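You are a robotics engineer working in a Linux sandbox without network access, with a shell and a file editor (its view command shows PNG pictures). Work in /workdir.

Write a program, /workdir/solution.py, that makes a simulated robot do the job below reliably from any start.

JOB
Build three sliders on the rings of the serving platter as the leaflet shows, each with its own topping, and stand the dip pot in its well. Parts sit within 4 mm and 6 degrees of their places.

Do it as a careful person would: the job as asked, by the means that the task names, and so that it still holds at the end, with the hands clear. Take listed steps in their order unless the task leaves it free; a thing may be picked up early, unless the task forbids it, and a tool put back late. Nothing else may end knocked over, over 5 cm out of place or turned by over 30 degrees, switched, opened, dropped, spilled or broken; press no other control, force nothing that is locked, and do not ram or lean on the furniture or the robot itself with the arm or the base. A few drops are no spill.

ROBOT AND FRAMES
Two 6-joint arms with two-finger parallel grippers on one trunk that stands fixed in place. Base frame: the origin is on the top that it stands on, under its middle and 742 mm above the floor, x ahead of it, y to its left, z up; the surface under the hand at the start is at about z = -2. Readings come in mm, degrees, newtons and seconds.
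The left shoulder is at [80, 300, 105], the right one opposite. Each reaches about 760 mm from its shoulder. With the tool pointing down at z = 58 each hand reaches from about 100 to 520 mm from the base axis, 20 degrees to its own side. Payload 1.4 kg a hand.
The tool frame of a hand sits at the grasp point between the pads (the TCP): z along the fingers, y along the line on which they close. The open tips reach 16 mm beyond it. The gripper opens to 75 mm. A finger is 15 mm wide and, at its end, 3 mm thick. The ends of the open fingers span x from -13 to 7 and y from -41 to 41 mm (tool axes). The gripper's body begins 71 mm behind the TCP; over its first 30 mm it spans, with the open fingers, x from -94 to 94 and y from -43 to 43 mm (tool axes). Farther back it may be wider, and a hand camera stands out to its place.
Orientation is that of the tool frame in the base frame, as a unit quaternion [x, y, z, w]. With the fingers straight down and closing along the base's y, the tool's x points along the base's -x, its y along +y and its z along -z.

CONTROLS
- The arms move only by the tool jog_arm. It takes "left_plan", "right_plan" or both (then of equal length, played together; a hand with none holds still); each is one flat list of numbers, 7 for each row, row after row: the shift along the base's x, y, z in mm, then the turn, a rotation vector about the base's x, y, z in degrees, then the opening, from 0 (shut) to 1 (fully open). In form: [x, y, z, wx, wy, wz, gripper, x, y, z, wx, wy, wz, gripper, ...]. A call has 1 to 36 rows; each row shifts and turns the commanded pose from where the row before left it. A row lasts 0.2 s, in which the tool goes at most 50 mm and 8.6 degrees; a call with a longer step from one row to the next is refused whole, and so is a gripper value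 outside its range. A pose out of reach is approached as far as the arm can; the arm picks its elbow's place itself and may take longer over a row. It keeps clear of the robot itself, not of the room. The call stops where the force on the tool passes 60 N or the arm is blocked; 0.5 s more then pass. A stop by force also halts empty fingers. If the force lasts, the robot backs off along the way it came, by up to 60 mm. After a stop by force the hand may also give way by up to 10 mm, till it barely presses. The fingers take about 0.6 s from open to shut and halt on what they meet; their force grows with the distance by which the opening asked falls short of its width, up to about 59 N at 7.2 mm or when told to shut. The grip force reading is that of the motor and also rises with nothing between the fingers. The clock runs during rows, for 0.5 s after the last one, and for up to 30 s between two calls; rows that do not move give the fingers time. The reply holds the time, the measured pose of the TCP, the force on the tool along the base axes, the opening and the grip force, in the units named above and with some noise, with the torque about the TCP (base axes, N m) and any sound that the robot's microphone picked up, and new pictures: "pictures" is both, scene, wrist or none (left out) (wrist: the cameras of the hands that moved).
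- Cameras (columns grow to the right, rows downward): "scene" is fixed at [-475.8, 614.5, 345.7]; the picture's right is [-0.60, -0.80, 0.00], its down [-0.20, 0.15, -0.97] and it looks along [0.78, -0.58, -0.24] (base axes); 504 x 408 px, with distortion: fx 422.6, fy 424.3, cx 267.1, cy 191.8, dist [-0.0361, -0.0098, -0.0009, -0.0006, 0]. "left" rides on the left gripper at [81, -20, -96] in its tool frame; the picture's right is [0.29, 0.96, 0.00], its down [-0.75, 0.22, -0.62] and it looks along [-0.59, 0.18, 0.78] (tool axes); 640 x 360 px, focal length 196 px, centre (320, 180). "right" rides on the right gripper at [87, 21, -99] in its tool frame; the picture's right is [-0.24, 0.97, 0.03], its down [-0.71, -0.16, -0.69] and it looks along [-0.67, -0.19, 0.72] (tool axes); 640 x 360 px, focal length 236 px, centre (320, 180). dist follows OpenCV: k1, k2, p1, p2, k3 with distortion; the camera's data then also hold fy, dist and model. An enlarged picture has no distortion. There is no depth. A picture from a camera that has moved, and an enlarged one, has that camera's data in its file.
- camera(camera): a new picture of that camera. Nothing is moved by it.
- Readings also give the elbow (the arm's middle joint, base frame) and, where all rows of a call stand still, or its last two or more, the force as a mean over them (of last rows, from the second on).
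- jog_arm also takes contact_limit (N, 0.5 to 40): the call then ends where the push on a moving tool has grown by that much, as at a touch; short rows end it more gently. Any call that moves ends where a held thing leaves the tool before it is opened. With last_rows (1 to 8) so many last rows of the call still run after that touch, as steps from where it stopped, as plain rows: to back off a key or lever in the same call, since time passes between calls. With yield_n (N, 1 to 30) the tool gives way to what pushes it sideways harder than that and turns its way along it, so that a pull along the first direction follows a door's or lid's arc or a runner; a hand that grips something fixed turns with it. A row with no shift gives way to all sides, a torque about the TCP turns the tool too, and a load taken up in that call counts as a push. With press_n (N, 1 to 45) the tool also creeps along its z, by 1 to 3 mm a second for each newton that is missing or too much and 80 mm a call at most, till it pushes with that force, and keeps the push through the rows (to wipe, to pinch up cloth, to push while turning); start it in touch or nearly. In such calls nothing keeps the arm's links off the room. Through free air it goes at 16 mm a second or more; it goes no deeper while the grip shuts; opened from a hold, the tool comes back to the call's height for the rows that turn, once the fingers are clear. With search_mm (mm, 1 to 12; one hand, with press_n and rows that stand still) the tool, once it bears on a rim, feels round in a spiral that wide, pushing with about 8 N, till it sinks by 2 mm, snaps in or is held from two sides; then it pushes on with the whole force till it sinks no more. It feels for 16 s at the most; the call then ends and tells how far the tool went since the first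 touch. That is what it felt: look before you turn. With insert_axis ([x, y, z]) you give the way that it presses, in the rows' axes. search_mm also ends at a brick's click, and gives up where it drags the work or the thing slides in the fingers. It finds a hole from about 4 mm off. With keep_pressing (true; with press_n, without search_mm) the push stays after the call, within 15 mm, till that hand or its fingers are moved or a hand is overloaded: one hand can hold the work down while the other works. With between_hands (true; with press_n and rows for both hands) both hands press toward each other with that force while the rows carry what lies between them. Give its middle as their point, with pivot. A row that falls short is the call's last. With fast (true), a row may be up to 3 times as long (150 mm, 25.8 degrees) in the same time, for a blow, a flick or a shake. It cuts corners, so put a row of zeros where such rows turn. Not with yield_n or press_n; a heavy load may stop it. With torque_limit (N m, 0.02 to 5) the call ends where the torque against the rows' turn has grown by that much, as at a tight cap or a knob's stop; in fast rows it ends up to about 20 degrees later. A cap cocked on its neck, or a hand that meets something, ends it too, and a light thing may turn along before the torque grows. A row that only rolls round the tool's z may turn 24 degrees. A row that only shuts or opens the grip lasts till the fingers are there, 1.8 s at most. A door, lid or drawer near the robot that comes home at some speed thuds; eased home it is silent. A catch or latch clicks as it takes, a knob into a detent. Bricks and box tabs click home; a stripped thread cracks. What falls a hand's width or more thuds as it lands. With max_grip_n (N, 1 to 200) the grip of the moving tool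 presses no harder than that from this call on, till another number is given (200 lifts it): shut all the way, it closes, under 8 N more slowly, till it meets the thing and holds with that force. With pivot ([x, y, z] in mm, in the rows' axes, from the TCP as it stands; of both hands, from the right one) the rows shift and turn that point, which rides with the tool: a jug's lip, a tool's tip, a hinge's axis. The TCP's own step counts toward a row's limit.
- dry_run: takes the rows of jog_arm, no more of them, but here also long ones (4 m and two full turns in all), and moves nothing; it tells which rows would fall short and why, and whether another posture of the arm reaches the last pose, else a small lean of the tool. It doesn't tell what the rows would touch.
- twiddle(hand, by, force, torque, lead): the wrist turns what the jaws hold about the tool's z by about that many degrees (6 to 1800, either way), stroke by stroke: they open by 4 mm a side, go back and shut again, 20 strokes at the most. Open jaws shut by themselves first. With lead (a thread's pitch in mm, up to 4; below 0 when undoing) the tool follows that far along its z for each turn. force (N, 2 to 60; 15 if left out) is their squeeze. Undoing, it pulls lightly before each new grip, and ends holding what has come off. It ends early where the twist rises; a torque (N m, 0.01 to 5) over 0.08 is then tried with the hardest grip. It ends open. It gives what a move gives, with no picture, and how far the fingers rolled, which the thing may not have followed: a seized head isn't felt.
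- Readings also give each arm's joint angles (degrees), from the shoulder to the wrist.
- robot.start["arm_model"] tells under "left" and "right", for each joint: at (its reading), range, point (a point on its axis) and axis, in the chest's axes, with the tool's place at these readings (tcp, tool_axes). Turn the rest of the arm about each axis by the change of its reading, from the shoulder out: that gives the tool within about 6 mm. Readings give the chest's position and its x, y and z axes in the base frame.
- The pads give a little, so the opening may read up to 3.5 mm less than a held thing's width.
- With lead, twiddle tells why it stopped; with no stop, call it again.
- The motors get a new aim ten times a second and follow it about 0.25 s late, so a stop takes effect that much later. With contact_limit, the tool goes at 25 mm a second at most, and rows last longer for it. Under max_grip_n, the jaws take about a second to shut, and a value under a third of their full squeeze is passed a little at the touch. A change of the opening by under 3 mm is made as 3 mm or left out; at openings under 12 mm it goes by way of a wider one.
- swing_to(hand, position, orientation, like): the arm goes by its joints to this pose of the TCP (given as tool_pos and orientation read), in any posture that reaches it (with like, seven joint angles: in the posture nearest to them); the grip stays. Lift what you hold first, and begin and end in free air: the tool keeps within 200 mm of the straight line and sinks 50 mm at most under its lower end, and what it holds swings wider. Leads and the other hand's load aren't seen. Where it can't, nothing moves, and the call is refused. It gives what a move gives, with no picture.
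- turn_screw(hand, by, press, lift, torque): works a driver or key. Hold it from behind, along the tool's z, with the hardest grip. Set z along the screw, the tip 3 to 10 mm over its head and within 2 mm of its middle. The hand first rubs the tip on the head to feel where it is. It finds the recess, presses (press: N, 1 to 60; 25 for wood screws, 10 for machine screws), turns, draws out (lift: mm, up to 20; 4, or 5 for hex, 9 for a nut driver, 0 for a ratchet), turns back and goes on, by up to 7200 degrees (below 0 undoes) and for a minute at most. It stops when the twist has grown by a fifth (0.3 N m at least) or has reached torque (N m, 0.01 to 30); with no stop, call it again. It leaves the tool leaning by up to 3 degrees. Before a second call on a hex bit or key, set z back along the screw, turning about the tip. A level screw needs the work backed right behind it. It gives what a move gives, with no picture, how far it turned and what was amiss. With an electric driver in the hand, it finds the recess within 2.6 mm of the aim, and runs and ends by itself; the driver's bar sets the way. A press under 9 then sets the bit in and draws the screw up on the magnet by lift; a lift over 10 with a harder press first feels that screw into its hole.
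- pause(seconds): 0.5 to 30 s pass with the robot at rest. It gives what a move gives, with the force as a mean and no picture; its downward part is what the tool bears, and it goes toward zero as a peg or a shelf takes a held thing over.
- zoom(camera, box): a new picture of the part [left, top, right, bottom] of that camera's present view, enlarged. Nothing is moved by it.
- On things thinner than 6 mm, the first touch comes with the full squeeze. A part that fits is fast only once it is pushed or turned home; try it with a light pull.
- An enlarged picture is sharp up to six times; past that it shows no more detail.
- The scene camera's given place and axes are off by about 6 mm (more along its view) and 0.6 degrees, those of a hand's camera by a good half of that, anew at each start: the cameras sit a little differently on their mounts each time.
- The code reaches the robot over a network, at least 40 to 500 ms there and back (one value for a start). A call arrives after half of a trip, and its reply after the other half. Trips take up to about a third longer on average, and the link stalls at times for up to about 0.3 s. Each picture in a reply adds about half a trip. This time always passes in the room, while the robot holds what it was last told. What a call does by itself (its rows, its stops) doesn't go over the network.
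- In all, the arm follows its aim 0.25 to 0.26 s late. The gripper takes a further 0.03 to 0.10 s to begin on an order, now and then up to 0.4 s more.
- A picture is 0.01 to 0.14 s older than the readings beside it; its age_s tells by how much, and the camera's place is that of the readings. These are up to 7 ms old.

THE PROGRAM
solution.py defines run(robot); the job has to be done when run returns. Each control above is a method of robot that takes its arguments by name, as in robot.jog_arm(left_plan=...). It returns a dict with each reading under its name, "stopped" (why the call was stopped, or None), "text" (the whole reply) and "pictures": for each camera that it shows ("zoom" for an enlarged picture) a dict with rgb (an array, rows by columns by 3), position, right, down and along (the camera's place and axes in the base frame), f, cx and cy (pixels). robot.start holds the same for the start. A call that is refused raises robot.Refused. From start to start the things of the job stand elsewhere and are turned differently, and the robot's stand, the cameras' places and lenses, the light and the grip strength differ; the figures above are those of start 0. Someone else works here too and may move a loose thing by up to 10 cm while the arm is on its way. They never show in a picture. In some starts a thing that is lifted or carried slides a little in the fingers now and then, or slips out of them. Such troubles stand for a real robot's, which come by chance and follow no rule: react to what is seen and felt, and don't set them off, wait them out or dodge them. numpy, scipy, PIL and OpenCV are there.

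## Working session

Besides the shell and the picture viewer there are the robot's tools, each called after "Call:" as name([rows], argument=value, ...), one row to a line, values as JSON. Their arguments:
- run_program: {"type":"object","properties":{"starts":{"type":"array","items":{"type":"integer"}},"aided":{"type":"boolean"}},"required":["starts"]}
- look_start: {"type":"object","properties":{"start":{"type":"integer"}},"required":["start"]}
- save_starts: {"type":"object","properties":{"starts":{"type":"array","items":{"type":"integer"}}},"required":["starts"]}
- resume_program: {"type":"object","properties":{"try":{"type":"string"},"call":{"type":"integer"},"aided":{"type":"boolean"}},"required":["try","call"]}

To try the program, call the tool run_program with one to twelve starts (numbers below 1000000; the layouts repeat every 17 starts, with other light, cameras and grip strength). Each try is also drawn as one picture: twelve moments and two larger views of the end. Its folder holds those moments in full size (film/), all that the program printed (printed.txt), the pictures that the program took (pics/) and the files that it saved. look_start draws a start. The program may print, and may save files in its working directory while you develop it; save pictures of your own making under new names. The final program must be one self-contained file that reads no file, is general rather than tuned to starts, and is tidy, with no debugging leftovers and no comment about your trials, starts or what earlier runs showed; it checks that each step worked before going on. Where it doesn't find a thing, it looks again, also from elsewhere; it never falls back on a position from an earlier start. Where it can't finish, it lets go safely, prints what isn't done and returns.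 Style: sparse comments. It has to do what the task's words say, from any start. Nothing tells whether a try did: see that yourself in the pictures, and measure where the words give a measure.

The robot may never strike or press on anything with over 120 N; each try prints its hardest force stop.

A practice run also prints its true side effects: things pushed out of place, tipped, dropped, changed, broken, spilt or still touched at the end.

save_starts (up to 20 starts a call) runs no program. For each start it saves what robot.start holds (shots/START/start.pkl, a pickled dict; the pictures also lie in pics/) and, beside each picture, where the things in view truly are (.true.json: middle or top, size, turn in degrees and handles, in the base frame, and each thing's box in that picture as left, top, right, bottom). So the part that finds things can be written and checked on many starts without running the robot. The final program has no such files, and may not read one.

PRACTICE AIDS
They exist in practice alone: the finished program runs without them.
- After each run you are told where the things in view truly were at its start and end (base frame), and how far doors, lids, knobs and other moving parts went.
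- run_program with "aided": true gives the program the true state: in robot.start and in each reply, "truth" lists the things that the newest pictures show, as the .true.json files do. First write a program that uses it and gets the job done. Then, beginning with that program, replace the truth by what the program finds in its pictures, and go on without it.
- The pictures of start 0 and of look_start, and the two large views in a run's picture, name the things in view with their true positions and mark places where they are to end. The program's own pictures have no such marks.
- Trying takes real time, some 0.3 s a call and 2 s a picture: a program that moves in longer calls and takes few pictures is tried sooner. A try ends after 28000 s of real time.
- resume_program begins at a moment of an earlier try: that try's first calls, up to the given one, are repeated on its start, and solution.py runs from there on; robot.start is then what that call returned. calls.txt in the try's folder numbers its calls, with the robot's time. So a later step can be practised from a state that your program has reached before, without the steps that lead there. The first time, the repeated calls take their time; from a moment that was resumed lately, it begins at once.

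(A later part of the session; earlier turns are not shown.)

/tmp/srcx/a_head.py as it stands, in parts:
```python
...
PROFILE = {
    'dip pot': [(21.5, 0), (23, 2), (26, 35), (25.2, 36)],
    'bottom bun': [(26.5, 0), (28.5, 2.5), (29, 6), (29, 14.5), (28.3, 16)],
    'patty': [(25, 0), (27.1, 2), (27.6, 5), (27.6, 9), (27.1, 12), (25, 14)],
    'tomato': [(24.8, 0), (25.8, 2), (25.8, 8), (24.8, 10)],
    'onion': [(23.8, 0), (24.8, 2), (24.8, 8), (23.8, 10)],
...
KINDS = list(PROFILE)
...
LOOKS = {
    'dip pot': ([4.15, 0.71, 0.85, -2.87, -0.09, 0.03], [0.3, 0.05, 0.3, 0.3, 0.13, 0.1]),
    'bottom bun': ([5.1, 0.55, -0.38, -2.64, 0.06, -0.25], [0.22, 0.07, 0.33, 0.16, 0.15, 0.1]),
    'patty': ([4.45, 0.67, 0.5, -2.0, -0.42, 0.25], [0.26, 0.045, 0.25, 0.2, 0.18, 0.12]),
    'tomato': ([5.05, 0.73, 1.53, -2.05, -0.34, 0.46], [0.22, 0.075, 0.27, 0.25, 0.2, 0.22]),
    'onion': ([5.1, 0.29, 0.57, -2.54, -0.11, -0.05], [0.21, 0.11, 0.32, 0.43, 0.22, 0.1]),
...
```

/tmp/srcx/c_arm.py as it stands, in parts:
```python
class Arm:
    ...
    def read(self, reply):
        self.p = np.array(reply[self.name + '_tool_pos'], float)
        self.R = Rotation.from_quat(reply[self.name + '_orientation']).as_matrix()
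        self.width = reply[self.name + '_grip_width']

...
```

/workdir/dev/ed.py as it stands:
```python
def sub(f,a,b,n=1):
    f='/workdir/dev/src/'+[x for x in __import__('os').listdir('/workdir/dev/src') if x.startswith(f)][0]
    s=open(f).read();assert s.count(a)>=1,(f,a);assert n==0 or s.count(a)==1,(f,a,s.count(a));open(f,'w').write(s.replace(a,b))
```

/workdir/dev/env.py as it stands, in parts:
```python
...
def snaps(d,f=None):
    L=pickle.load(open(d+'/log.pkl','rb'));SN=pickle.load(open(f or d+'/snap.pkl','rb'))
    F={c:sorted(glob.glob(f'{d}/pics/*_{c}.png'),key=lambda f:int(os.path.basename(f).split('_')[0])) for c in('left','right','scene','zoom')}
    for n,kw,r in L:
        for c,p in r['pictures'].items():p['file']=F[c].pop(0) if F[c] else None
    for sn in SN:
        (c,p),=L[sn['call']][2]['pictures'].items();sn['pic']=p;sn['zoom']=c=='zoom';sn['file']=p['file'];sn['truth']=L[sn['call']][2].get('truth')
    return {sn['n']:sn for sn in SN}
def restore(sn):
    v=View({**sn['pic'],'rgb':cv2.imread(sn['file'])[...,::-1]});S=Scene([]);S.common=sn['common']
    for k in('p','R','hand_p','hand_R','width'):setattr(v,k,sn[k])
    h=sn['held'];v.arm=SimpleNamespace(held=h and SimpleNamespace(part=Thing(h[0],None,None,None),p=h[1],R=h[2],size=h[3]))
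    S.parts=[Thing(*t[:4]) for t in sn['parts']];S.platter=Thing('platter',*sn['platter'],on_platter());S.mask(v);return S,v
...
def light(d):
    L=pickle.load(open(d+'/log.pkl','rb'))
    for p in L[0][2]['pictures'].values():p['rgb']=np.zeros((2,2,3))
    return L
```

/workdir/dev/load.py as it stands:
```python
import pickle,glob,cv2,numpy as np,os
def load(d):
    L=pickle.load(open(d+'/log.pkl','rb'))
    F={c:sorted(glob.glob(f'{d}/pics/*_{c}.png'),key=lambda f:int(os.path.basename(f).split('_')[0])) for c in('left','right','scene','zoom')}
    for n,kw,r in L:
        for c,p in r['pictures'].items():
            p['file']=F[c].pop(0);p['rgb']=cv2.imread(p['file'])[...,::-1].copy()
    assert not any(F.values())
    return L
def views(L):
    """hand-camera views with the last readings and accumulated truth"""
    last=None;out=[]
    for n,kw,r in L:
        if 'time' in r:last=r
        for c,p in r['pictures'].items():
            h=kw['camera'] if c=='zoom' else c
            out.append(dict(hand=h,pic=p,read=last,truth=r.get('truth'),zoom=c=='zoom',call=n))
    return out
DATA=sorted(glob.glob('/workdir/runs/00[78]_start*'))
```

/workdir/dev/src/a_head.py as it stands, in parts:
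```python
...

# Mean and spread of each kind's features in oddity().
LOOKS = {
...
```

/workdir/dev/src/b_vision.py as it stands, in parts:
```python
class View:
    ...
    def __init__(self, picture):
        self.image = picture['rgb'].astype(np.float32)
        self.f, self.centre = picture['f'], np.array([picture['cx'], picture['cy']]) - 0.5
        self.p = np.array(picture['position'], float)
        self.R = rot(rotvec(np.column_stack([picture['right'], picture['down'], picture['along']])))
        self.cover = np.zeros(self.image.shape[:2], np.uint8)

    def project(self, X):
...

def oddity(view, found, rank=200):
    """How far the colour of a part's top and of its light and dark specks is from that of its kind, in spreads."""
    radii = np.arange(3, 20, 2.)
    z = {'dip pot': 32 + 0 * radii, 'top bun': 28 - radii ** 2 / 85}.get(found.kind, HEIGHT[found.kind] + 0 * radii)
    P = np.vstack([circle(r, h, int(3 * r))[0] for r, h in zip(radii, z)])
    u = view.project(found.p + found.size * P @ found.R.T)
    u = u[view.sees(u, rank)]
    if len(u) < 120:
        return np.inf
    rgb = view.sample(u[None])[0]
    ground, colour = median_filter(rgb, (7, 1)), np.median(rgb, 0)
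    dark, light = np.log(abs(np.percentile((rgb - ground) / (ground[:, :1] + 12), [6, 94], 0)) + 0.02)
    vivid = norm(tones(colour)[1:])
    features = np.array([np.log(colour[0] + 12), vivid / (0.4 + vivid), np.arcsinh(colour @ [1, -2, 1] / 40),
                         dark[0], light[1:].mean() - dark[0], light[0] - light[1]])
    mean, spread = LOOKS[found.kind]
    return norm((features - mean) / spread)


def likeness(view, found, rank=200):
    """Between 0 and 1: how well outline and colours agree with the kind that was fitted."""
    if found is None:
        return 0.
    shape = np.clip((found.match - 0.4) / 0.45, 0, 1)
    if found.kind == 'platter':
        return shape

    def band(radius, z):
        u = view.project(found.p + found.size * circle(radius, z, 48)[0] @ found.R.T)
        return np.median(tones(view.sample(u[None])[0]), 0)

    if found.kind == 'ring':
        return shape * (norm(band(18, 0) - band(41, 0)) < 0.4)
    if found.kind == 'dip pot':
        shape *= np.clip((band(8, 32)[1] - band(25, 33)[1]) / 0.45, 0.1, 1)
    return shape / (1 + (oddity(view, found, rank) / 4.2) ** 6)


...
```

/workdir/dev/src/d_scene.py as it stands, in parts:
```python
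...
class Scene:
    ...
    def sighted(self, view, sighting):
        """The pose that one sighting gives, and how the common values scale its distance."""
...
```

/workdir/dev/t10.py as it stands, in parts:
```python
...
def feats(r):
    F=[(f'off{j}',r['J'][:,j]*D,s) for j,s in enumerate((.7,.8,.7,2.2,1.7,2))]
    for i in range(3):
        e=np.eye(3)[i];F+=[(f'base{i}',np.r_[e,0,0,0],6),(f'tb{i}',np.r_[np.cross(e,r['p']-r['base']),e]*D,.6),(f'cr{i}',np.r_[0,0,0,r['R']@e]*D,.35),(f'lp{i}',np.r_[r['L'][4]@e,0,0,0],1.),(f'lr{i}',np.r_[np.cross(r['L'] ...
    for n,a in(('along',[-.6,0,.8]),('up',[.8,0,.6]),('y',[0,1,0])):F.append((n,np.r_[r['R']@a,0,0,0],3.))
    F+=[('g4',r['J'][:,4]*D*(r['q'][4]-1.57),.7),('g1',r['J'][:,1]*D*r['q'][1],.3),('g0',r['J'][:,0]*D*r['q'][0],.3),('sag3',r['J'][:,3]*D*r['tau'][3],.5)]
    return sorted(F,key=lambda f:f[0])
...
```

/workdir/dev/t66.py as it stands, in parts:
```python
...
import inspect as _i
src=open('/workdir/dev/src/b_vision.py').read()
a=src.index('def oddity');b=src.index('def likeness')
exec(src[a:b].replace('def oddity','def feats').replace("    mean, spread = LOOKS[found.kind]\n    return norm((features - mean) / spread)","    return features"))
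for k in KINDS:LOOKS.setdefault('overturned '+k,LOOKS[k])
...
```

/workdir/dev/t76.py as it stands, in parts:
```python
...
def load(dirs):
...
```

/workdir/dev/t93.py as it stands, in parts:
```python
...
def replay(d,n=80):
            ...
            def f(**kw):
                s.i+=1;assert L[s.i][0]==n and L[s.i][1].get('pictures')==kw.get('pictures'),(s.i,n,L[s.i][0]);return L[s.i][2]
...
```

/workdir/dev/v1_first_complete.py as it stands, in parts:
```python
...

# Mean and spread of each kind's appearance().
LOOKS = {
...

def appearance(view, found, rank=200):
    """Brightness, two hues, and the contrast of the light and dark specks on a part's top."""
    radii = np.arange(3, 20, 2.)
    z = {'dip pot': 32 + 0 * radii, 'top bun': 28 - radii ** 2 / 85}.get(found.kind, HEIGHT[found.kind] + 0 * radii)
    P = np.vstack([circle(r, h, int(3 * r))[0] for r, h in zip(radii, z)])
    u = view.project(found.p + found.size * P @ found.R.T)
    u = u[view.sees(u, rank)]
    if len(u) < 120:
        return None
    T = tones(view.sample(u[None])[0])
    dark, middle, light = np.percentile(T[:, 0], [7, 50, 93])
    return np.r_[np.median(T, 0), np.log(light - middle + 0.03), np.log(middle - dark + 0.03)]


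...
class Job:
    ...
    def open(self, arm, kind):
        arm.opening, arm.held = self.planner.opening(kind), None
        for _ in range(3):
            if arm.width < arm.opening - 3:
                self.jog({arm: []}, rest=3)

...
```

View /workdir/dev/m1.png

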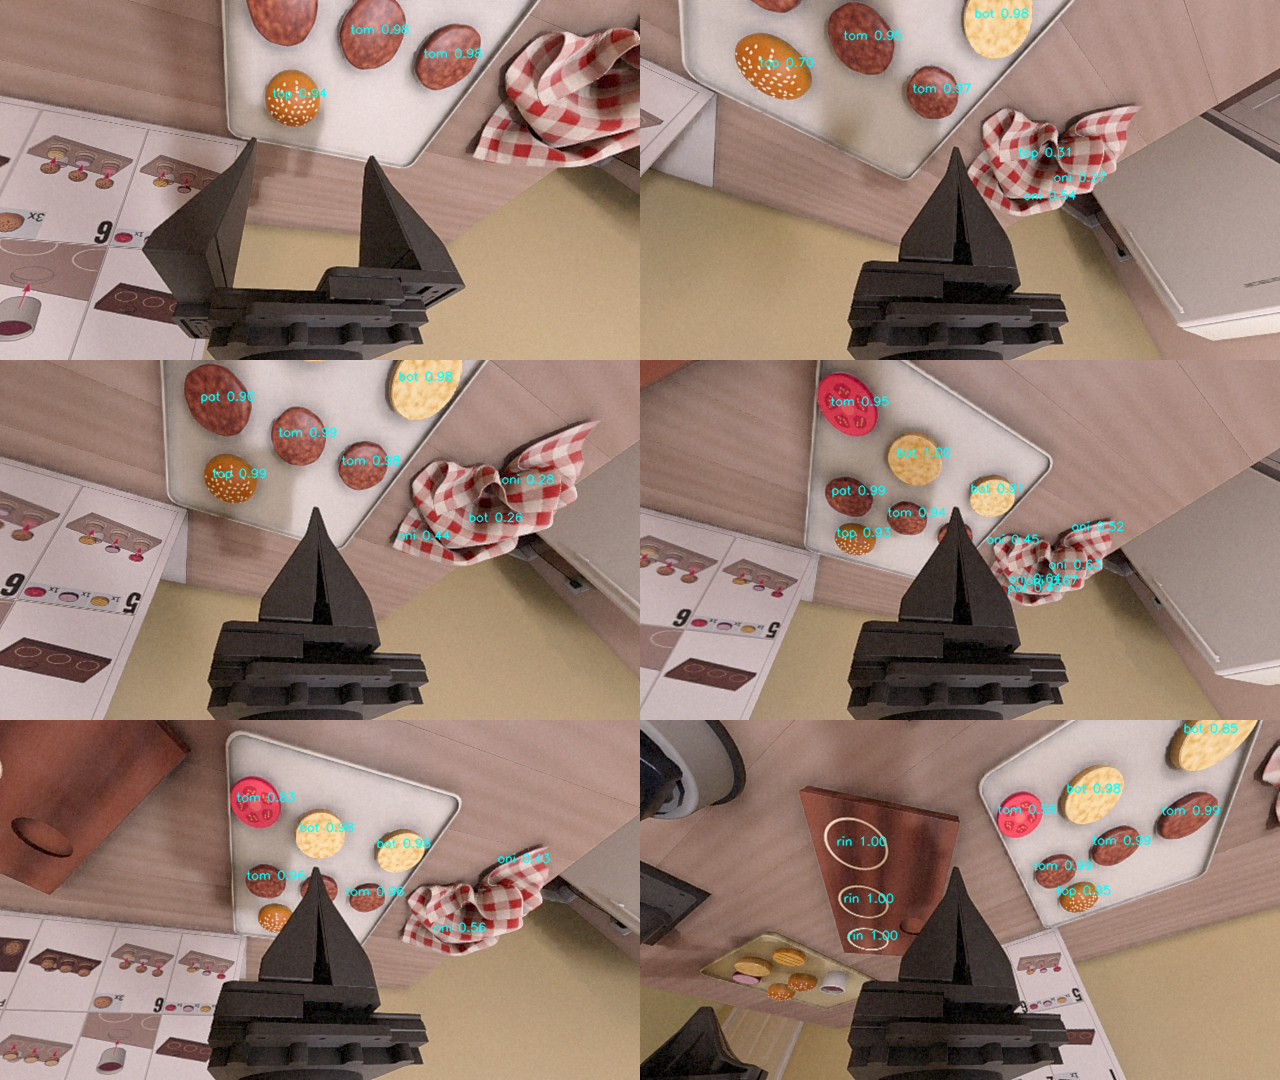

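```bash
cd /workdir && export OMP_NUM_THREADS=1 OPENBLAS_NUM_THREADS=1 && cat > dev/t94.py <<'EOF'
from t93 import *
import env
job=replay(sys.argv[1]);S=job.scene
for t,v in S.votes.items():
    if v['tomato']>1:print(t.kind,t.p,{k:round(float(x),2) for k,x in v.items() if x>.02})
src=open('/workdir/dev/src/b_vision.py').read();src=src[src.index('def oddity'):src.index('def likeness')].replace('def oddity','def feats').replace('return norm((features - mean) / spread)','return np.r_[features,colour]');exec(src)
for v in S.views[:20]:
    v.cover[v.cover<255]=0
    for s,sc in v.detections:
        if s.kind in('tomato','patty'):
            p,R,_=S.sighted(v,s);f=feats(v,SimpleNamespace(kind=s.kind,p=p,R=R,size=S.size))
            print(p.round(),{k:round(float(x),2) for k,x in sc.items() if x>.1},f[:6],f[6:].round(),((f[:6]-LOOKS['patty'][0])/LOOKS['patty'][1]).round(1))
EOF
cd dev; python t94.py ../runs/051_start494 | tail -42; ls | tr '\n' ' '
```

```text
platter evidence [ 545.  710.  993. 1009. 1536.]
stock ['patty'] [-3.37  3.88  1.02] 1.0175590911392463
platter evidence [ 776.  991. 1342. 1394. 2147.]
stock ['patty'] [-3.6   3.92  1.02] 1.01645544547576
platter evidence [ 954. 1220. 1635. 1711. 2693.]
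stock ['patty'] [-3.8   3.97  1.02] 1.01638020750084
platter evidence [1269. 1609. 2084. 2210. 3467.]
stock ['patty'] [-3.93  4.01  1.02] 1.0162431549143034
Unfinished('not found: patty')
tomato [345.79 413.42  -2.22] {'dip pot': 0.02, 'patty': 4.93, 'tomato': 9.03, 'onion': 0.48, 'top bun': 0.1}
tomato [343.81 335.11  -2.2 ] {'patty': 5.17, 'tomato': 10.16, 'onion': 0.4, 'top bun': 0.16}
tomato [341.77 256.38  -2.2 ] {'patty': 5.45, 'tomato': 8.54, 'onion': 0.38, 'top bun': 0.19}
tomato [233.25 239.98  -2.37] {'tomato': 2.38}
[343. 334.   3.] {'patty': 0.5, 'tomato': 0.98} [ 5.09  0.61  1.24 -1.95 -0.58  0.31] [150.  76.  65.] [ 2.5 -1.3  3.   0.2 -0.9  0.5]
[345. 413.   2.] {'patty': 0.55, 'tomato': 0.98} [ 5.08  0.63  1.26 -1.95 -0.51  0.2 ] [149.  71.  59.] [ 2.4 -0.9  3.1  0.3 -0.5 -0.4]
[345. 413.   2.] {'patty': 0.93, 'tomato': 0.97, 'onion': 0.16} [ 4.77  0.67  1.12 -2.05 -0.4   0.24] [106.  42.  32.] [ 1.2  0.   2.5 -0.3  0.1 -0.1]
[343. 335.   3.] {'patty': 0.85, 'tomato': 0.95} [ 4.68  0.68  1.1  -1.78 -0.53  0.42] [96. 34. 26.] [ 0.9  0.3  2.4  1.1 -0.6  1.4]
[343. 334.   2.] {'patty': 0.7, 'tomato': 0.99} [ 4.99  0.65  1.23 -2.02 -0.33  0.22] [135.  61.  49.] [ 2.1 -0.5  2.9 -0.1  0.5 -0.2]
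[345. 413.   1.] {'patty': 0.71, 'tomato': 0.98, 'onion': 0.16} [ 5.    0.64  1.23 -1.98 -0.35  0.16] [136.  62.  51.] [ 2.1 -0.7  2.9  0.1  0.4 -0.8]
[341. 256.   1.] {'patty': 0.9, 'tomato': 0.9} [ 4.63  0.69  1.06 -1.82 -0.61  0.36] [91. 32. 24.] [ 0.7  0.4  2.2  0.9 -1.1  0.9]
[341. 256.   0.] {'patty': 0.99, 'tomato': 0.71, 'onion': 0.13, 'top bun': 0.23} [ 4.49  0.68  0.93 -1.92 -0.43  0.25] [77. 28. 21.] [ 0.2  0.1  1.7  0.4 -0.1 -0. ]
[347. 335.  -3.] {'dip pot': 0.15, 'patty': 0.88, 'tomato': 0.94, 'onion': 0.35, 'top bun': 0.26} [ 4.79  0.67  1.13 -2.   -0.3   0.16] [108.  42.  31.] [ 1.3  0.1  2.5  0.   0.7 -0.8]
[239. 236. -16.] {'tomato': 0.95} [ 5.2   0.79  2.05 -2.08 -0.11  0.66] [169.  29.  41.] [ 2.9  2.7  6.2 -0.4  1.7  3.4]
[426. 635.   8.] {'dip pot': 0.12, 'bottom bun': 0.24, 'patty': 0.47, 'onion': 0.22, 'top bun': 0.26} [ 4.46  0.61  0.81 -2.38 -0.04 -0.09] [74. 34. 31.] [ 0.  -1.3  1.3 -1.9  2.1 -2.9]
[351. 416.  -5.] {'patty': 0.45, 'tomato': 0.96, 'onion': 0.47, 'top bun': 0.23} [ 5.01  0.66  1.25 -2.22 -0.25  0.07] [138.  59.  45.] [ 2.1 -0.3  3.  -1.1  0.9 -1.5]
[343. 255.  -1.] {'patty': 0.9, 'tomato': 0.96, 'onion': 0.16, 'top bun': 0.24} [ 4.76  0.68  1.13 -1.94 -0.21  0.19] [105.  40.  30.] [ 1.2  0.2  2.5  0.3  1.2 -0.5]
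[239. 237. -16.] {'tomato': 0.83} [ 5.34  0.79  2.19 -2.19  0.05  0.33] [196.  35.  50.] [ 3.4  2.7  6.8 -0.9  2.6  0.7]
[346. 335.  -1.] {'patty': 0.52, 'tomato': 0.99, 'onion': 0.25, 'top bun': 0.13} [ 4.99  0.66  1.23 -2.13 -0.35  0.14] [134.  57.  43.] [ 2.1 -0.2  2.9 -0.7  0.4 -0.9]
[346. 256.  -3.] {'patty': 0.71, 'tomato': 0.99, 'onion': 0.27, 'top bun': 0.23} [ 4.96  0.66  1.23 -1.96 -0.33  0.23] [131.  55.  41.] [ 2.  -0.1  2.9  0.2  0.5 -0.2]
[346. 414.   1.] {'patty': 0.67, 'tomato': 0.99, 'onion': 0.22, 'top bun': 0.15} [ 4.99  0.66  1.22 -2.3  -0.4   0.23] [135.  59.  44.] [ 2.1 -0.3  2.9 -1.5  0.1 -0.2]
[242. 240. -17.] {'tomato': 0.58} [ 5.48  0.77  2.25 -2.21  0.09  0.25] [227.  51.  63.] [ 3.9  2.2  7.  -1.1  2.8  0. ]
[304. -65.  -9.] {'tomato': 0.3} [ 4.94  0.61  0.8  -2.31 -0.93  0.13] [127.  69.  47.] [ 1.9 -1.3  1.2 -1.6 -2.8 -1. ]
[343. 334.   2.] {'patty': 0.59, 'tomato': 1.0, 'onion': 0.16, 'top bun': 0.11} [ 5.06  0.65  1.28 -2.05 -0.29  0.25] [145.  66.  52.] [ 2.3 -0.5  3.1 -0.3  0.7 -0. ]
[342. 256.   1.] {'patty': 0.61, 'tomato': 1.0, 'onion': 0.11} [ 5.05  0.64  1.27 -2.   -0.44  0.3 ] [145.  66.  52.] [ 2.3 -0.6  3.1  0.  -0.1  0.4]
[345. 411.   3.] {'patty': 0.58, 'tomato': 1.0, 'onion': 0.23} [ 5.05  0.65  1.29 -2.08 -0.4   0.3 ] [144.  63.  50.] [ 2.3 -0.4  3.2 -0.4  0.1  0.4]
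[345. 412.   3.] {'dip pot': 0.15, 'patty': 0.78, 'tomato': 0.99} [ 4.95  0.65  1.2  -1.99 -0.36  0.26] [128.  57.  46.] [ 1.9 -0.5  2.8  0.1  0.3  0.1]
[346. 414.  -0.] {'patty': 0.61, 'tomato': 0.99, 'onion': 0.3, 'top bun': 0.1} [ 5.01  0.66  1.26 -2.14 -0.22  0.08] [137.  60.  46.] [ 2.1 -0.3  3.  -0.7  1.1 -1.4]
[342. 255.   0.] {'patty': 0.75, 'tomato': 0.98, 'onion': 0.28, 'top bun': 0.22} [ 4.93  0.66  1.21 -1.94 -0.31  0.18] [127.  53.  41.] [ 1.9 -0.2  2.9  0.3  0.6 -0.6]
[344. 335.  -0.] {'patty': 0.52, 'tomato': 0.99, 'onion': 0.33, 'top bun': 0.16} [ 5.    0.66  1.24 -2.1  -0.18  0.15] [136.  59.  46.] [ 2.1 -0.3  3.  -0.5  1.3 -0.8]
[235. 238. -15.] {'tomato': 0.59} [ 5.47  0.78  2.28 -2.16  0.09  0.28] [225.  49.  67.] [ 3.9  2.4  7.1 -0.8  2.8  0.3]
[334. 515. -11.] {'tomato': 0.27, 'onion': 0.23} [ 4.84  0.63  1.12 -2.22  0.09 -0.27] [114.  53.  46.] [ 1.5 -0.9  2.5 -1.1  2.8 -4.4]
[340. 255.   3.] {'patty': 0.87, 'tomato': 0.98, 'onion': 0.14, 'top bun': 0.11} [ 4.88  0.66  1.13 -1.91 -0.34  0.25] [120.  52.  39.] [ 1.7 -0.3  2.5  0.4  0.5  0. ]
base.py calls.py ed.py env.py ev.py final_v1.py final_v2.py fr.py hl.sh inject.py inject2.py inject_drag.py inject_edge.py inject_flip0.py inject_old.py kin.py lay0.pkl lay1.pkl lay10.pkl lay11.pkl lay12.pkl lay14.pkl lay15.pkl lay16.pkl lay2.pkl lay3.pkl lay4.pkl lay5.pkl lay6.pkl lay7.pkl lay8.pkl lay9.pkl lg.sh load.py logger.py m1.png m2.png mk.sh mont.py mv.py ov.py pl.py pl2.py pl3.py pl4.py pl5.py pm.py poses0.pkl poses1.pkl probe.py probe_fric.py probe_near.py probe_pass.py probe_soft.py replay.py seg.sh src src_bak1 src_bak10 src_bak11 src_bak12 src_bak13 src_bak2 src_bak3 src_bak4 src_bak5 src_bak6 src_bak7 src_bak8 src_bak9 survey.py sv.py sv2.sh t1.py t10.py t11.py t12.py t13.py t14.py t15.py t16.py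 t17.py t18.py t19.py t2.py t20.py t21.py t22.py t23.py t24.py t25.py t26.py t27.py t28.py t29.py t3.py t30.py t31.py t32.py t33.py t34.py t35.py t36.py t37.py t4.py t40.py t41.py t42.py t43.py t44.py t45.py t46.py t47.py t48.py t49.py t5.py t50.py t51.py t52.py t53.py t54.py t55.py t56.py t57.py t58.py t59.py t6.py t60.py t61.py t62.py t63.py t64.py t65.py t66.py t67.py t68.py t69.py t7.py t70.py t71.py t72.py t73.py t74.py t75.py t76.py t77.py t78.py t79.py t8.py t80.py t81.py t82.py t83.py t84.py t85.py t86.py t87.py t88.py t89.py t9.py t90.py t91.py t92.py t93.py t94.py tips.py tr.py truth.py v1_first_complete.py vis.py 
```

```bash
cd /workdir && export OMP_NUM_THREADS=1 OPENBLAS_NUM_THREADS=1 && python - <<'EOF'
import sys; sys.path.insert(0,'/workdir/dev')
from ed import sub
sub('b', '''def oddity(view, found, rank=200):
    """How far the colour of a part's top and of its light and dark specks is from that of its kind, in spreads."""
''', '''def appearance(view, found, rank=200):
    """The colour of a part's top and of its light and dark specks. None if too little of it is in view."""
''')
sub('b', '''    if len(u) < 120:
        return np.inf
''', '''    if len(u) < 120:
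        return None
''')
sub('b', '''    features = np.array([np.log(colour[0] + 12), vivid / (0.4 + vivid), np.arcsinh(colour @ [1, -2, 1] / 40),
                         dark[0], light[1:].mean() - dark[0], light[0] - light[1]])
    mean, spread = LOOKS[found.kind]
    return norm((features - mean) / spread)
''', '''    return np.array([np.log(colour[0] + 12), vivid / (0.4 + vivid), np.arcsinh(colour @ [1, -2, 1] / 40),
                     dark[0], light[1:].mean() - dark[0], light[0] - light[1]])


def oddity(view, found, rank=200):
    """How far a part's appearance is from that of its kind, in spreads."""
    features, (mean, spread) = appearance(view, found, rank), view.looks[found.kind]
    return np.inf if features is None else norm((features - mean) / spread)
''')
sub('b', '''        self.cover = np.zeros(self.image.shape[:2], np.uint8)
''', '''        self.cover, self.looks = np.zeros(self.image.shape[:2], np.uint8), LOOKS
''')
sub('a', "# Mean and spread of each kind's features in oddity().", "# Mean and spread of each kind's appearance().")
EOF
cat > dev/t95.py <<'EOF'
# gathers appearance features from all logs
from env import *
rows=[]
for d in sorted(glob.glob('/workdir/runs/0[2-5]*_*'))[int(sys.argv[1])::2]:
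    try:SN=snaps(d)
    except Exception:continue
    for n,sn in SN.items():
        try:
            if not sn['file'] or not any(t[4] for t in sn['parts']):continue
            S,v=restore(sn)
        except Exception:continue
        for t,q in zip(S.parts,sn['parts']):
            if q[4] and t.kind in PROFILE:
                f=appearance(v,SimpleNamespace(kind=t.kind,p=t.p,R=t.R,size=S.size),v.rank[t])
                if f is not None:rows.append((d.split('/')[-1],n,sn['arm'],sn['zoom'],t.kind,t.rest is not None and t.rest[1]==1,norm(t.p-v.p),f))
pickle.dump(rows,open(f'/tmp/feat{sys.argv[1]}.pkl','wb'));print(len(rows))
EOF
cd dev; (timeout 570 python t95.py 0 & timeout 570 python t95.py 1; wait)
```

```text
9433
10144
```

```bash
cd /workdir && export OMP_NUM_THREADS=1 OPENBLAS_NUM_THREADS=1 && cat > dev/t96.py <<'EOF'
from env import *
from collections import defaultdict
rows=sum([pickle.load(open(f'/tmp/feat{i}.pkl','rb')) for i in (0,1)],[])
G=defaultdict(list)
for run,n,arm,zoom,kind,tray,dist,f in rows:
    if tray:G[kind,run.split('start')[1],arm].append(f)
for kind in KINDS:
    keys=[k for k in G if k[0]==kind and len(G[k])>=3];M=np.array([np.median(G[k],0) for k in keys]);W=np.vstack([np.array(G[k])-np.median(G[k],0) for k in keys])
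    m,s=map(np.array,LOOKS[kind]);odd=norm((M-m)/s,axis=1)
    print(kind,len(keys),'\n  prior',m,s,'\n  mean ',M.mean(0),M.std(0),'within',W.std(0),'\n  min',M.min(0),'max',M.max(0),'\n  odd',np.percentile(odd,[50,90,97,100]),[keys[i][1:] for i in np.argsort(-odd)[:3]])
    both=[(np.median(G[kind,r,'left'],0)-np.median(G[kind,r,'right'],0)) for k,r,a in keys if a=='left' and (kind,r,'right') in keys]
    if len(both)>5:print('  left-right',len(both),np.std(both,0))
EOF
cd dev; python t96.py
```

```text
dip pot 99 
  prior [ 4.15  0.71  0.85 -2.87 -0.09  0.03] [0.3  0.05 0.3  0.3  0.13 0.1 ] 
  mean  [ 4.05  0.72  0.75 -2.75 -0.14  0.08] [0.2  0.04 0.19 0.24 0.09 0.09] within [0.12 0.02 0.11 0.13 0.1  0.14] 
  min [ 3.64  0.61  0.32 -3.22 -0.46 -0.1 ] max [ 4.54  0.79  1.22 -2.2   0.04  0.49] 
  odd [1.73 2.99 3.21 5.17] [('214', 'right'), ('231', 'right'), ('501', 'right')]
bottom bun 187 
  prior [ 5.1   0.55 -0.38 -2.64  0.06 -0.25] [0.22 0.07 0.33 0.16 0.15 0.1 ] 
  mean  [ 5.12  0.57 -0.36 -2.72  0.11 -0.24] [0.22 0.06 0.33 0.14 0.09 0.08] within [0.21 0.05 0.22 0.13 0.11 0.09] 
  min [ 4.52  0.42 -1.2  -3.26 -0.17 -0.49] max [ 5.56  0.74  0.32 -2.45  0.37 -0.01] 
  odd [1.93 3.18 3.77 5.38] [('5', 'right'), ('464', 'right'), ('16', 'right')]
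  left-right 84 [0.28 0.06 0.31 0.21 0.1  0.07]
patty 164 
  prior [ 4.45  0.67  0.5  -2.   -0.42  0.25] [0.26 0.04 0.25 0.2  0.18 0.12] 
  mean  [ 4.6   0.65  0.55 -2.06 -0.41  0.24] [0.2  0.04 0.23 0.29 0.17 0.1 ] within [0.24 0.02 0.13 0.18 0.17 0.12] 
  min [ 3.91  0.53 -0.05 -2.96 -0.99  0.04] max [ 5.09  0.76  1.11 -1.72 -0.07  0.53] 
  odd [2.   4.12 4.85 5.46] [('16', 'right'), ('466', 'right'), ('493', 'right')]
  left-right 61 [0.2  0.03 0.19 0.25 0.12 0.07]
tomato 152 
  prior [ 5.05  0.73  1.53 -2.05 -0.34  0.46] [0.22 0.07 0.27 0.25 0.2  0.22] 
  mean  [ 5.    0.77  1.47 -2.02 -0.33  0.49] [0.18 0.04 0.27 0.33 0.16 0.15] within [0.18 0.03 0.17 0.16 0.17 0.18] 
  min [ 4.55  0.6   0.8  -2.98 -0.92  0.17] max [ 5.44  0.83  2.16 -1.55 -0.    1.1 ] 
  odd [2.07 3.2  3.62 4.77] [('360', 'left'), ('8', 'right'), ('485', 'right')]
  left-right 49 [0.17 0.04 0.24 0.68 0.21 0.17]
onion 113 
  prior [ 5.1   0.29  0.57 -2.54 -0.11 -0.05] [0.21 0.11 0.32 0.43 0.22 0.1 ] 
  mean  [ 5.07  0.35  0.56 -2.45 -0.21 -0.03] [0.15 0.07 0.25 0.39 0.23 0.04] within [0.12 0.05 0.16 0.27 0.26 0.07] 
  min [ 4.7   0.11 -0.05 -3.21 -1.16 -0.15] max [ 5.39  0.59  1.4  -1.33  0.09  0.08] 
  odd [1.6  3.03 3.86 5.56] [('1', 'right'), ('371', 'right'), ('214', 'right')]
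  left-right 10 [0.14 0.06 0.19 0.42 0.07 0.03]
pineapple 173 
  prior [ 5.2   0.72 -1.2  -1.15 -1.5  -0.09] [0.22 0.07 0.45 0.24 0.22 0.14] 
  mean  [ 5.13  0.76 -1.13 -1.14 -1.35 -0.07] [0.15 0.05 0.3  0.38 0.38 0.06] within [0.14 0.03 0.22 0.2  0.23 0.08] 
  min [ 4.65  0.59 -1.72 -2.55 -1.86 -0.25] max [ 5.53  0.85 -0.33 -0.74 -0.21  0.05] 
  odd [2.06 4.86 5.89 8.48] [('466', 'left'), ('367', 'left'), ('231', 'left')]
  left-right 70 [0.18 0.04 0.35 0.45 0.41 0.08]
top bun 201 
  prior [ 4.77  0.65  0.54 -2.22  1.45 -0.28] [0.25 0.07 0.35 0.24 0.38 0.13] 
  mean  [ 4.76  0.68  0.44 -2.16  1.45 -0.25] [0.18 0.05 0.28 0.15 0.31 0.09] within [0.19 0.06 0.17 0.21 0.44 0.11] 
  min [ 4.14  0.53 -0.26 -2.46  0.37 -0.73] max [ 5.21  0.78  1.04 -1.47  2.03 -0.05] 
  odd [1.7  2.77 3.14 4.37] [('460', 'left'), ('320', 'left'), ('466', 'left')]
  left-right 98 [0.22 0.05 0.2  0.19 0.37 0.09]
```

```bash
cd /workdir && export OMP_NUM_THREADS=1 OPENBLAS_NUM_THREADS=1 && cat > dev/t96.py <<'EOF'
from env import *
from collections import defaultdict
rows=sum([pickle.load(open(f'/tmp/feat{i}.pkl','rb')) for i in (0,1)],[])
for Z in (0,1):
  print('==== zoom',Z)
  G=defaultdict(list)
  for run,n,arm,zoom,kind,tray,dist,f in rows:
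    if zoom==Z and dist<280:G[kind,run.split('start')[1],arm].append(f)
  for kind in KINDS:
    keys=[k for k in G if k[0]==kind];M=np.array([np.median(G[k],0) for k in keys]);A=np.vstack([G[k] for k in keys])
    m,s=map(np.array,LOOKS[kind]);odd=norm((M-m)/s,axis=1)
    print(kind,len(keys),len(A),'\n  prior',m,s,'\n  all  ',A.mean(0),A.std(0),'\n  odd',np.percentile(odd,[50,90,97,100]),[keys[i][1:] for i in np.argsort(-odd)[:3]],'single',np.percentile(norm((A-m)/s,axis=1),[50,90,99,100]))
EOF
cd dev; python t96.py
```

```text
==== zoom 0
dip pot 101 225 
  prior [ 4.15  0.71  0.85 -2.87 -0.09  0.03] [0.3  0.05 0.3  0.3  0.13 0.1 ] 
  all   [ 4.11  0.73  0.82 -2.76 -0.09  0.04] [0.24 0.03 0.21 0.26 0.12 0.1 ] 
  odd [1.66 2.47 3.04 3.54] [('506', 'right'), ('475', 'right'), ('469', 'right')] single [1.76 3.12 4.08 8.36]
bottom bun 167 728 
  prior [ 5.1   0.55 -0.38 -2.64  0.06 -0.25] [0.22 0.07 0.33 0.16 0.15 0.1 ] 
  all   [ 5.09  0.57 -0.35 -2.63  0.07 -0.23] [0.28 0.06 0.34 0.13 0.12 0.09] 
  odd [1.65 2.64 3.04 5.93] [('3', 'left'), ('362', 'left'), ('478', 'left')] single [2.06 3.17 6.57 9.86]
patty 130 1800 
  prior [ 4.45  0.67  0.5  -2.   -0.42  0.25] [0.26 0.04 0.25 0.2  0.18 0.12] 
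  all   [ 4.5   0.66  0.52 -1.92 -0.38  0.24] [0.27 0.04 0.26 0.16 0.14 0.1 ] 
  odd [1.65 2.7  3.38 4.89] [('213', 'right'), ('247', 'right'), ('315', 'right')] single [2.06 3.   5.04 8.58]
tomato 115 377 
  prior [ 5.05  0.73  1.53 -2.05 -0.34  0.46] [0.22 0.07 0.27 0.25 0.2  0.22] 
  all   [ 5.06  0.76  1.54 -1.94 -0.28  0.43] [0.22 0.06 0.28 0.2  0.17 0.17] 
  odd [1.82 2.78 3.28 4.63] [('368', 'right'), ('207', 'left'), ('16', 'left')] single [2.03 3.05 5.04 6.35]
onion 112 361 
  prior [ 5.1   0.29  0.57 -2.54 -0.11 -0.05] [0.21 0.11 0.32 0.43 0.22 0.1 ] 
  all   [ 5.08  0.37  0.59 -2.54 -0.08 -0.05] [0.18 0.08 0.26 0.45 0.16 0.06] 
  odd [1.75 2.64 3.17 3.85] [('229', 'left'), ('470', 'left'), ('215', 'left')] single [1.93 2.86 3.75 4.83]
pineapple 130 484 
  prior [ 5.2   0.72 -1.2  -1.15 -1.5  -0.09] [0.22 0.07 0.45 0.24 0.22 0.14] 
  all   [ 5.18  0.75 -1.13 -1.   -1.6  -0.08] [0.18 0.06 0.37 0.2  0.21 0.1 ] 
  odd [1.84 2.39 2.94 7.49] [('370', 'right'), ('472', 'right'), ('506', 'right')] single [2.05 2.76 3.98 7.57]
top bun 193 1697 
  prior [ 4.77  0.65  0.54 -2.22  1.45 -0.28] [0.25 0.07 0.35 0.24 0.38 0.13] 
  all   [ 4.74  0.68  0.46 -2.18  1.45 -0.25] [0.22 0.06 0.3  0.22 0.43 0.1 ] 
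  odd [1.69 2.68 3.18 3.44] [('208', 'left'), ('480', 'left'), ('225', 'left')] single [2.12 3.15 3.92 5.05]
==== zoom 1
dip pot 112 643 
  prior [ 4.15  0.71  0.85 -2.87 -0.09  0.03] [0.3  0.05 0.3  0.3  0.13 0.1 ] 
  all   [ 4.09  0.72  0.79 -2.77 -0.15  0.14] [0.23 0.05 0.24 0.26 0.14 0.22] 
  odd [1.81 2.83 3.61 5.95] [('231', 'right'), ('214', 'right'), ('10', 'right')] single [ 2.22  4.47 10.98 15.99]
bottom bun 170 1855 
  prior [ 5.1   0.55 -0.38 -2.64  0.06 -0.25] [0.22 0.07 0.33 0.16 0.15 0.1 ] 
  all   [ 5.06  0.58 -0.31 -2.7   0.18 -0.29] [0.27 0.06 0.35 0.13 0.13 0.11] 
  odd [1.99 2.99 3.44 5.83] [('3', 'left'), ('460', 'right'), ('224', 'right')] single [ 2.42  3.67  4.98 11.61]
patty 133 2200 
  prior [ 4.45  0.67  0.5  -2.   -0.42  0.25] [0.26 0.04 0.25 0.2  0.18 0.12] 
  all   [ 4.46  0.67  0.54 -1.8  -0.62  0.36] [0.27 0.04 0.23 0.1  0.14 0.12] 
  odd [2.33 3.28 3.59 5.04] [('224', 'left'), ('224', 'right'), ('231', 'right')] single [2.56 3.72 4.99 8.01]
tomato 129 718 
  prior [ 5.05  0.73  1.53 -2.05 -0.34  0.46] [0.22 0.07 0.27 0.25 0.2  0.22] 
  all   [ 4.95  0.78  1.48 -1.76 -0.46  0.56] [0.23 0.04 0.3  0.15 0.24 0.25] 
  odd [2.44 3.51 4.07 4.77] [('360', 'left'), ('6', 'right'), ('459', 'right')] single [2.57 4.05 5.22 6.4 ]
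onion 117 709 
  prior [ 5.1   0.29  0.57 -2.54 -0.11 -0.05] [0.21 0.11 0.32 0.43 0.22 0.1 ] 
  all   [ 5.04  0.35  0.51 -2.42 -0.22 -0.03] [0.2  0.08 0.25 0.43 0.42 0.09] 
  odd [1.79 2.99 4.11 6.64] [('1', 'right'), ('371', 'right'), ('6', 'right')] single [2.3  4.35 6.58 7.79]
pineapple 126 706 
  prior [ 5.2   0.72 -1.2  -1.15 -1.5  -0.09] [0.22 0.07 0.45 0.24 0.22 0.14] 
  all   [ 5.08  0.76 -1.04 -0.86 -1.54 -0.11] [0.24 0.05 0.38 0.11 0.21 0.11] 
  odd [2.15 2.78 3.16 4.53] [('369', 'right'), ('216', 'right'), ('12', 'right')] single [2.32 3.22 5.13 7.16]
top bun 202 2151 
  prior [ 4.77  0.65  0.54 -2.22  1.45 -0.28] [0.25 0.07 0.35 0.24 0.38 0.13] 
  all   [ 4.68  0.71  0.55 -2.34  1.82 -0.39] [0.25 0.05 0.29 0.23 0.33 0.1 ] 
  odd [2.27 3.17 3.58 4.67] [('460', 'left'), ('217', 'left'), ('471', 'left')] single [2.52 3.64 4.75 6.3 ]
```

```bash
cd /workdir && export OMP_NUM_THREADS=1 OPENBLAS_NUM_THREADS=1 && cat > dev/t97.py <<'EOF'
from env import *
from collections import defaultdict
rows=sum([pickle.load(open(f'/tmp/feat{i}.pkl','rb')) for i in (0,1)],[])
G=defaultdict(lambda:defaultdict(list))
for run,n,arm,zoom,kind,tray,dist,f in rows:
    if not zoom and dist<300 and kind in KINDS:G[run.split('start')[1],arm][kind].append((f-LOOKS[kind][0])/LOOKS[kind][1])
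for kind in KINDS:
    X,Y=[],[]
    for key,g in G.items():
        if len(g.get(kind,[]))>=2 and len(g)>=3:
            Y.append(np.median(g[kind],0));X.append(np.median([np.median(g[k],0) for k in g if k!=kind],0))
    X,Y=np.array(X),np.array(Y)
    print(kind,len(X),'corr',np.array([np.corrcoef(X[:,i],Y[:,i])[0,1] for i in range(6)]),'odd',*[np.percentile(norm(Y-w*X,axis=1),[50,95,100]) for w in (0,.7,np.array([.7,.8,.9,.5,0,0]))])
EOF
cd dev; python t97.py
```

```text
dip pot 21 corr [ 0.21  0.21  0.26  0.26  0.38 -0.36] odd [1.45 2.46 2.47] [1.65 2.69 2.79] [1.59 2.67 2.96]
bottom bun 129 corr [ 0.58  0.44  0.43  0.52 -0.02  0.31] odd [1.64 2.67 3.74] [1.51 2.5  3.01] [1.46 2.57 3.13]
patty 126 corr [0.46 0.33 0.36 0.45 0.06 0.26] odd [1.61 3.1  4.53] [1.69 3.14 3.86] [1.7  3.24 3.83]
tomato 84 corr [0.6  0.27 0.28 0.4  0.34 0.42] odd [1.7  2.84 4.84] [1.55 2.77 4.61] [1.58 2.86 4.56]
onion 98 corr [ 0.62  0.45  0.6   0.61 -0.2   0.25] odd [1.77 2.89 3.45] [1.54 2.52 3.04] [1.5  2.44 2.98]
pineapple 107 corr [ 0.64  0.24  0.24  0.17 -0.38  0.3 ] odd [1.83 3.32 6.68] [1.69 3.61 7.24] [1.63 3.45 6.85]
top bun 188 corr [ 0.63  0.39  0.44  0.25 -0.12  0.38] odd [1.71 2.94 3.95] [1.61 2.85 3.68] [1.6  2.74 3.53]
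```

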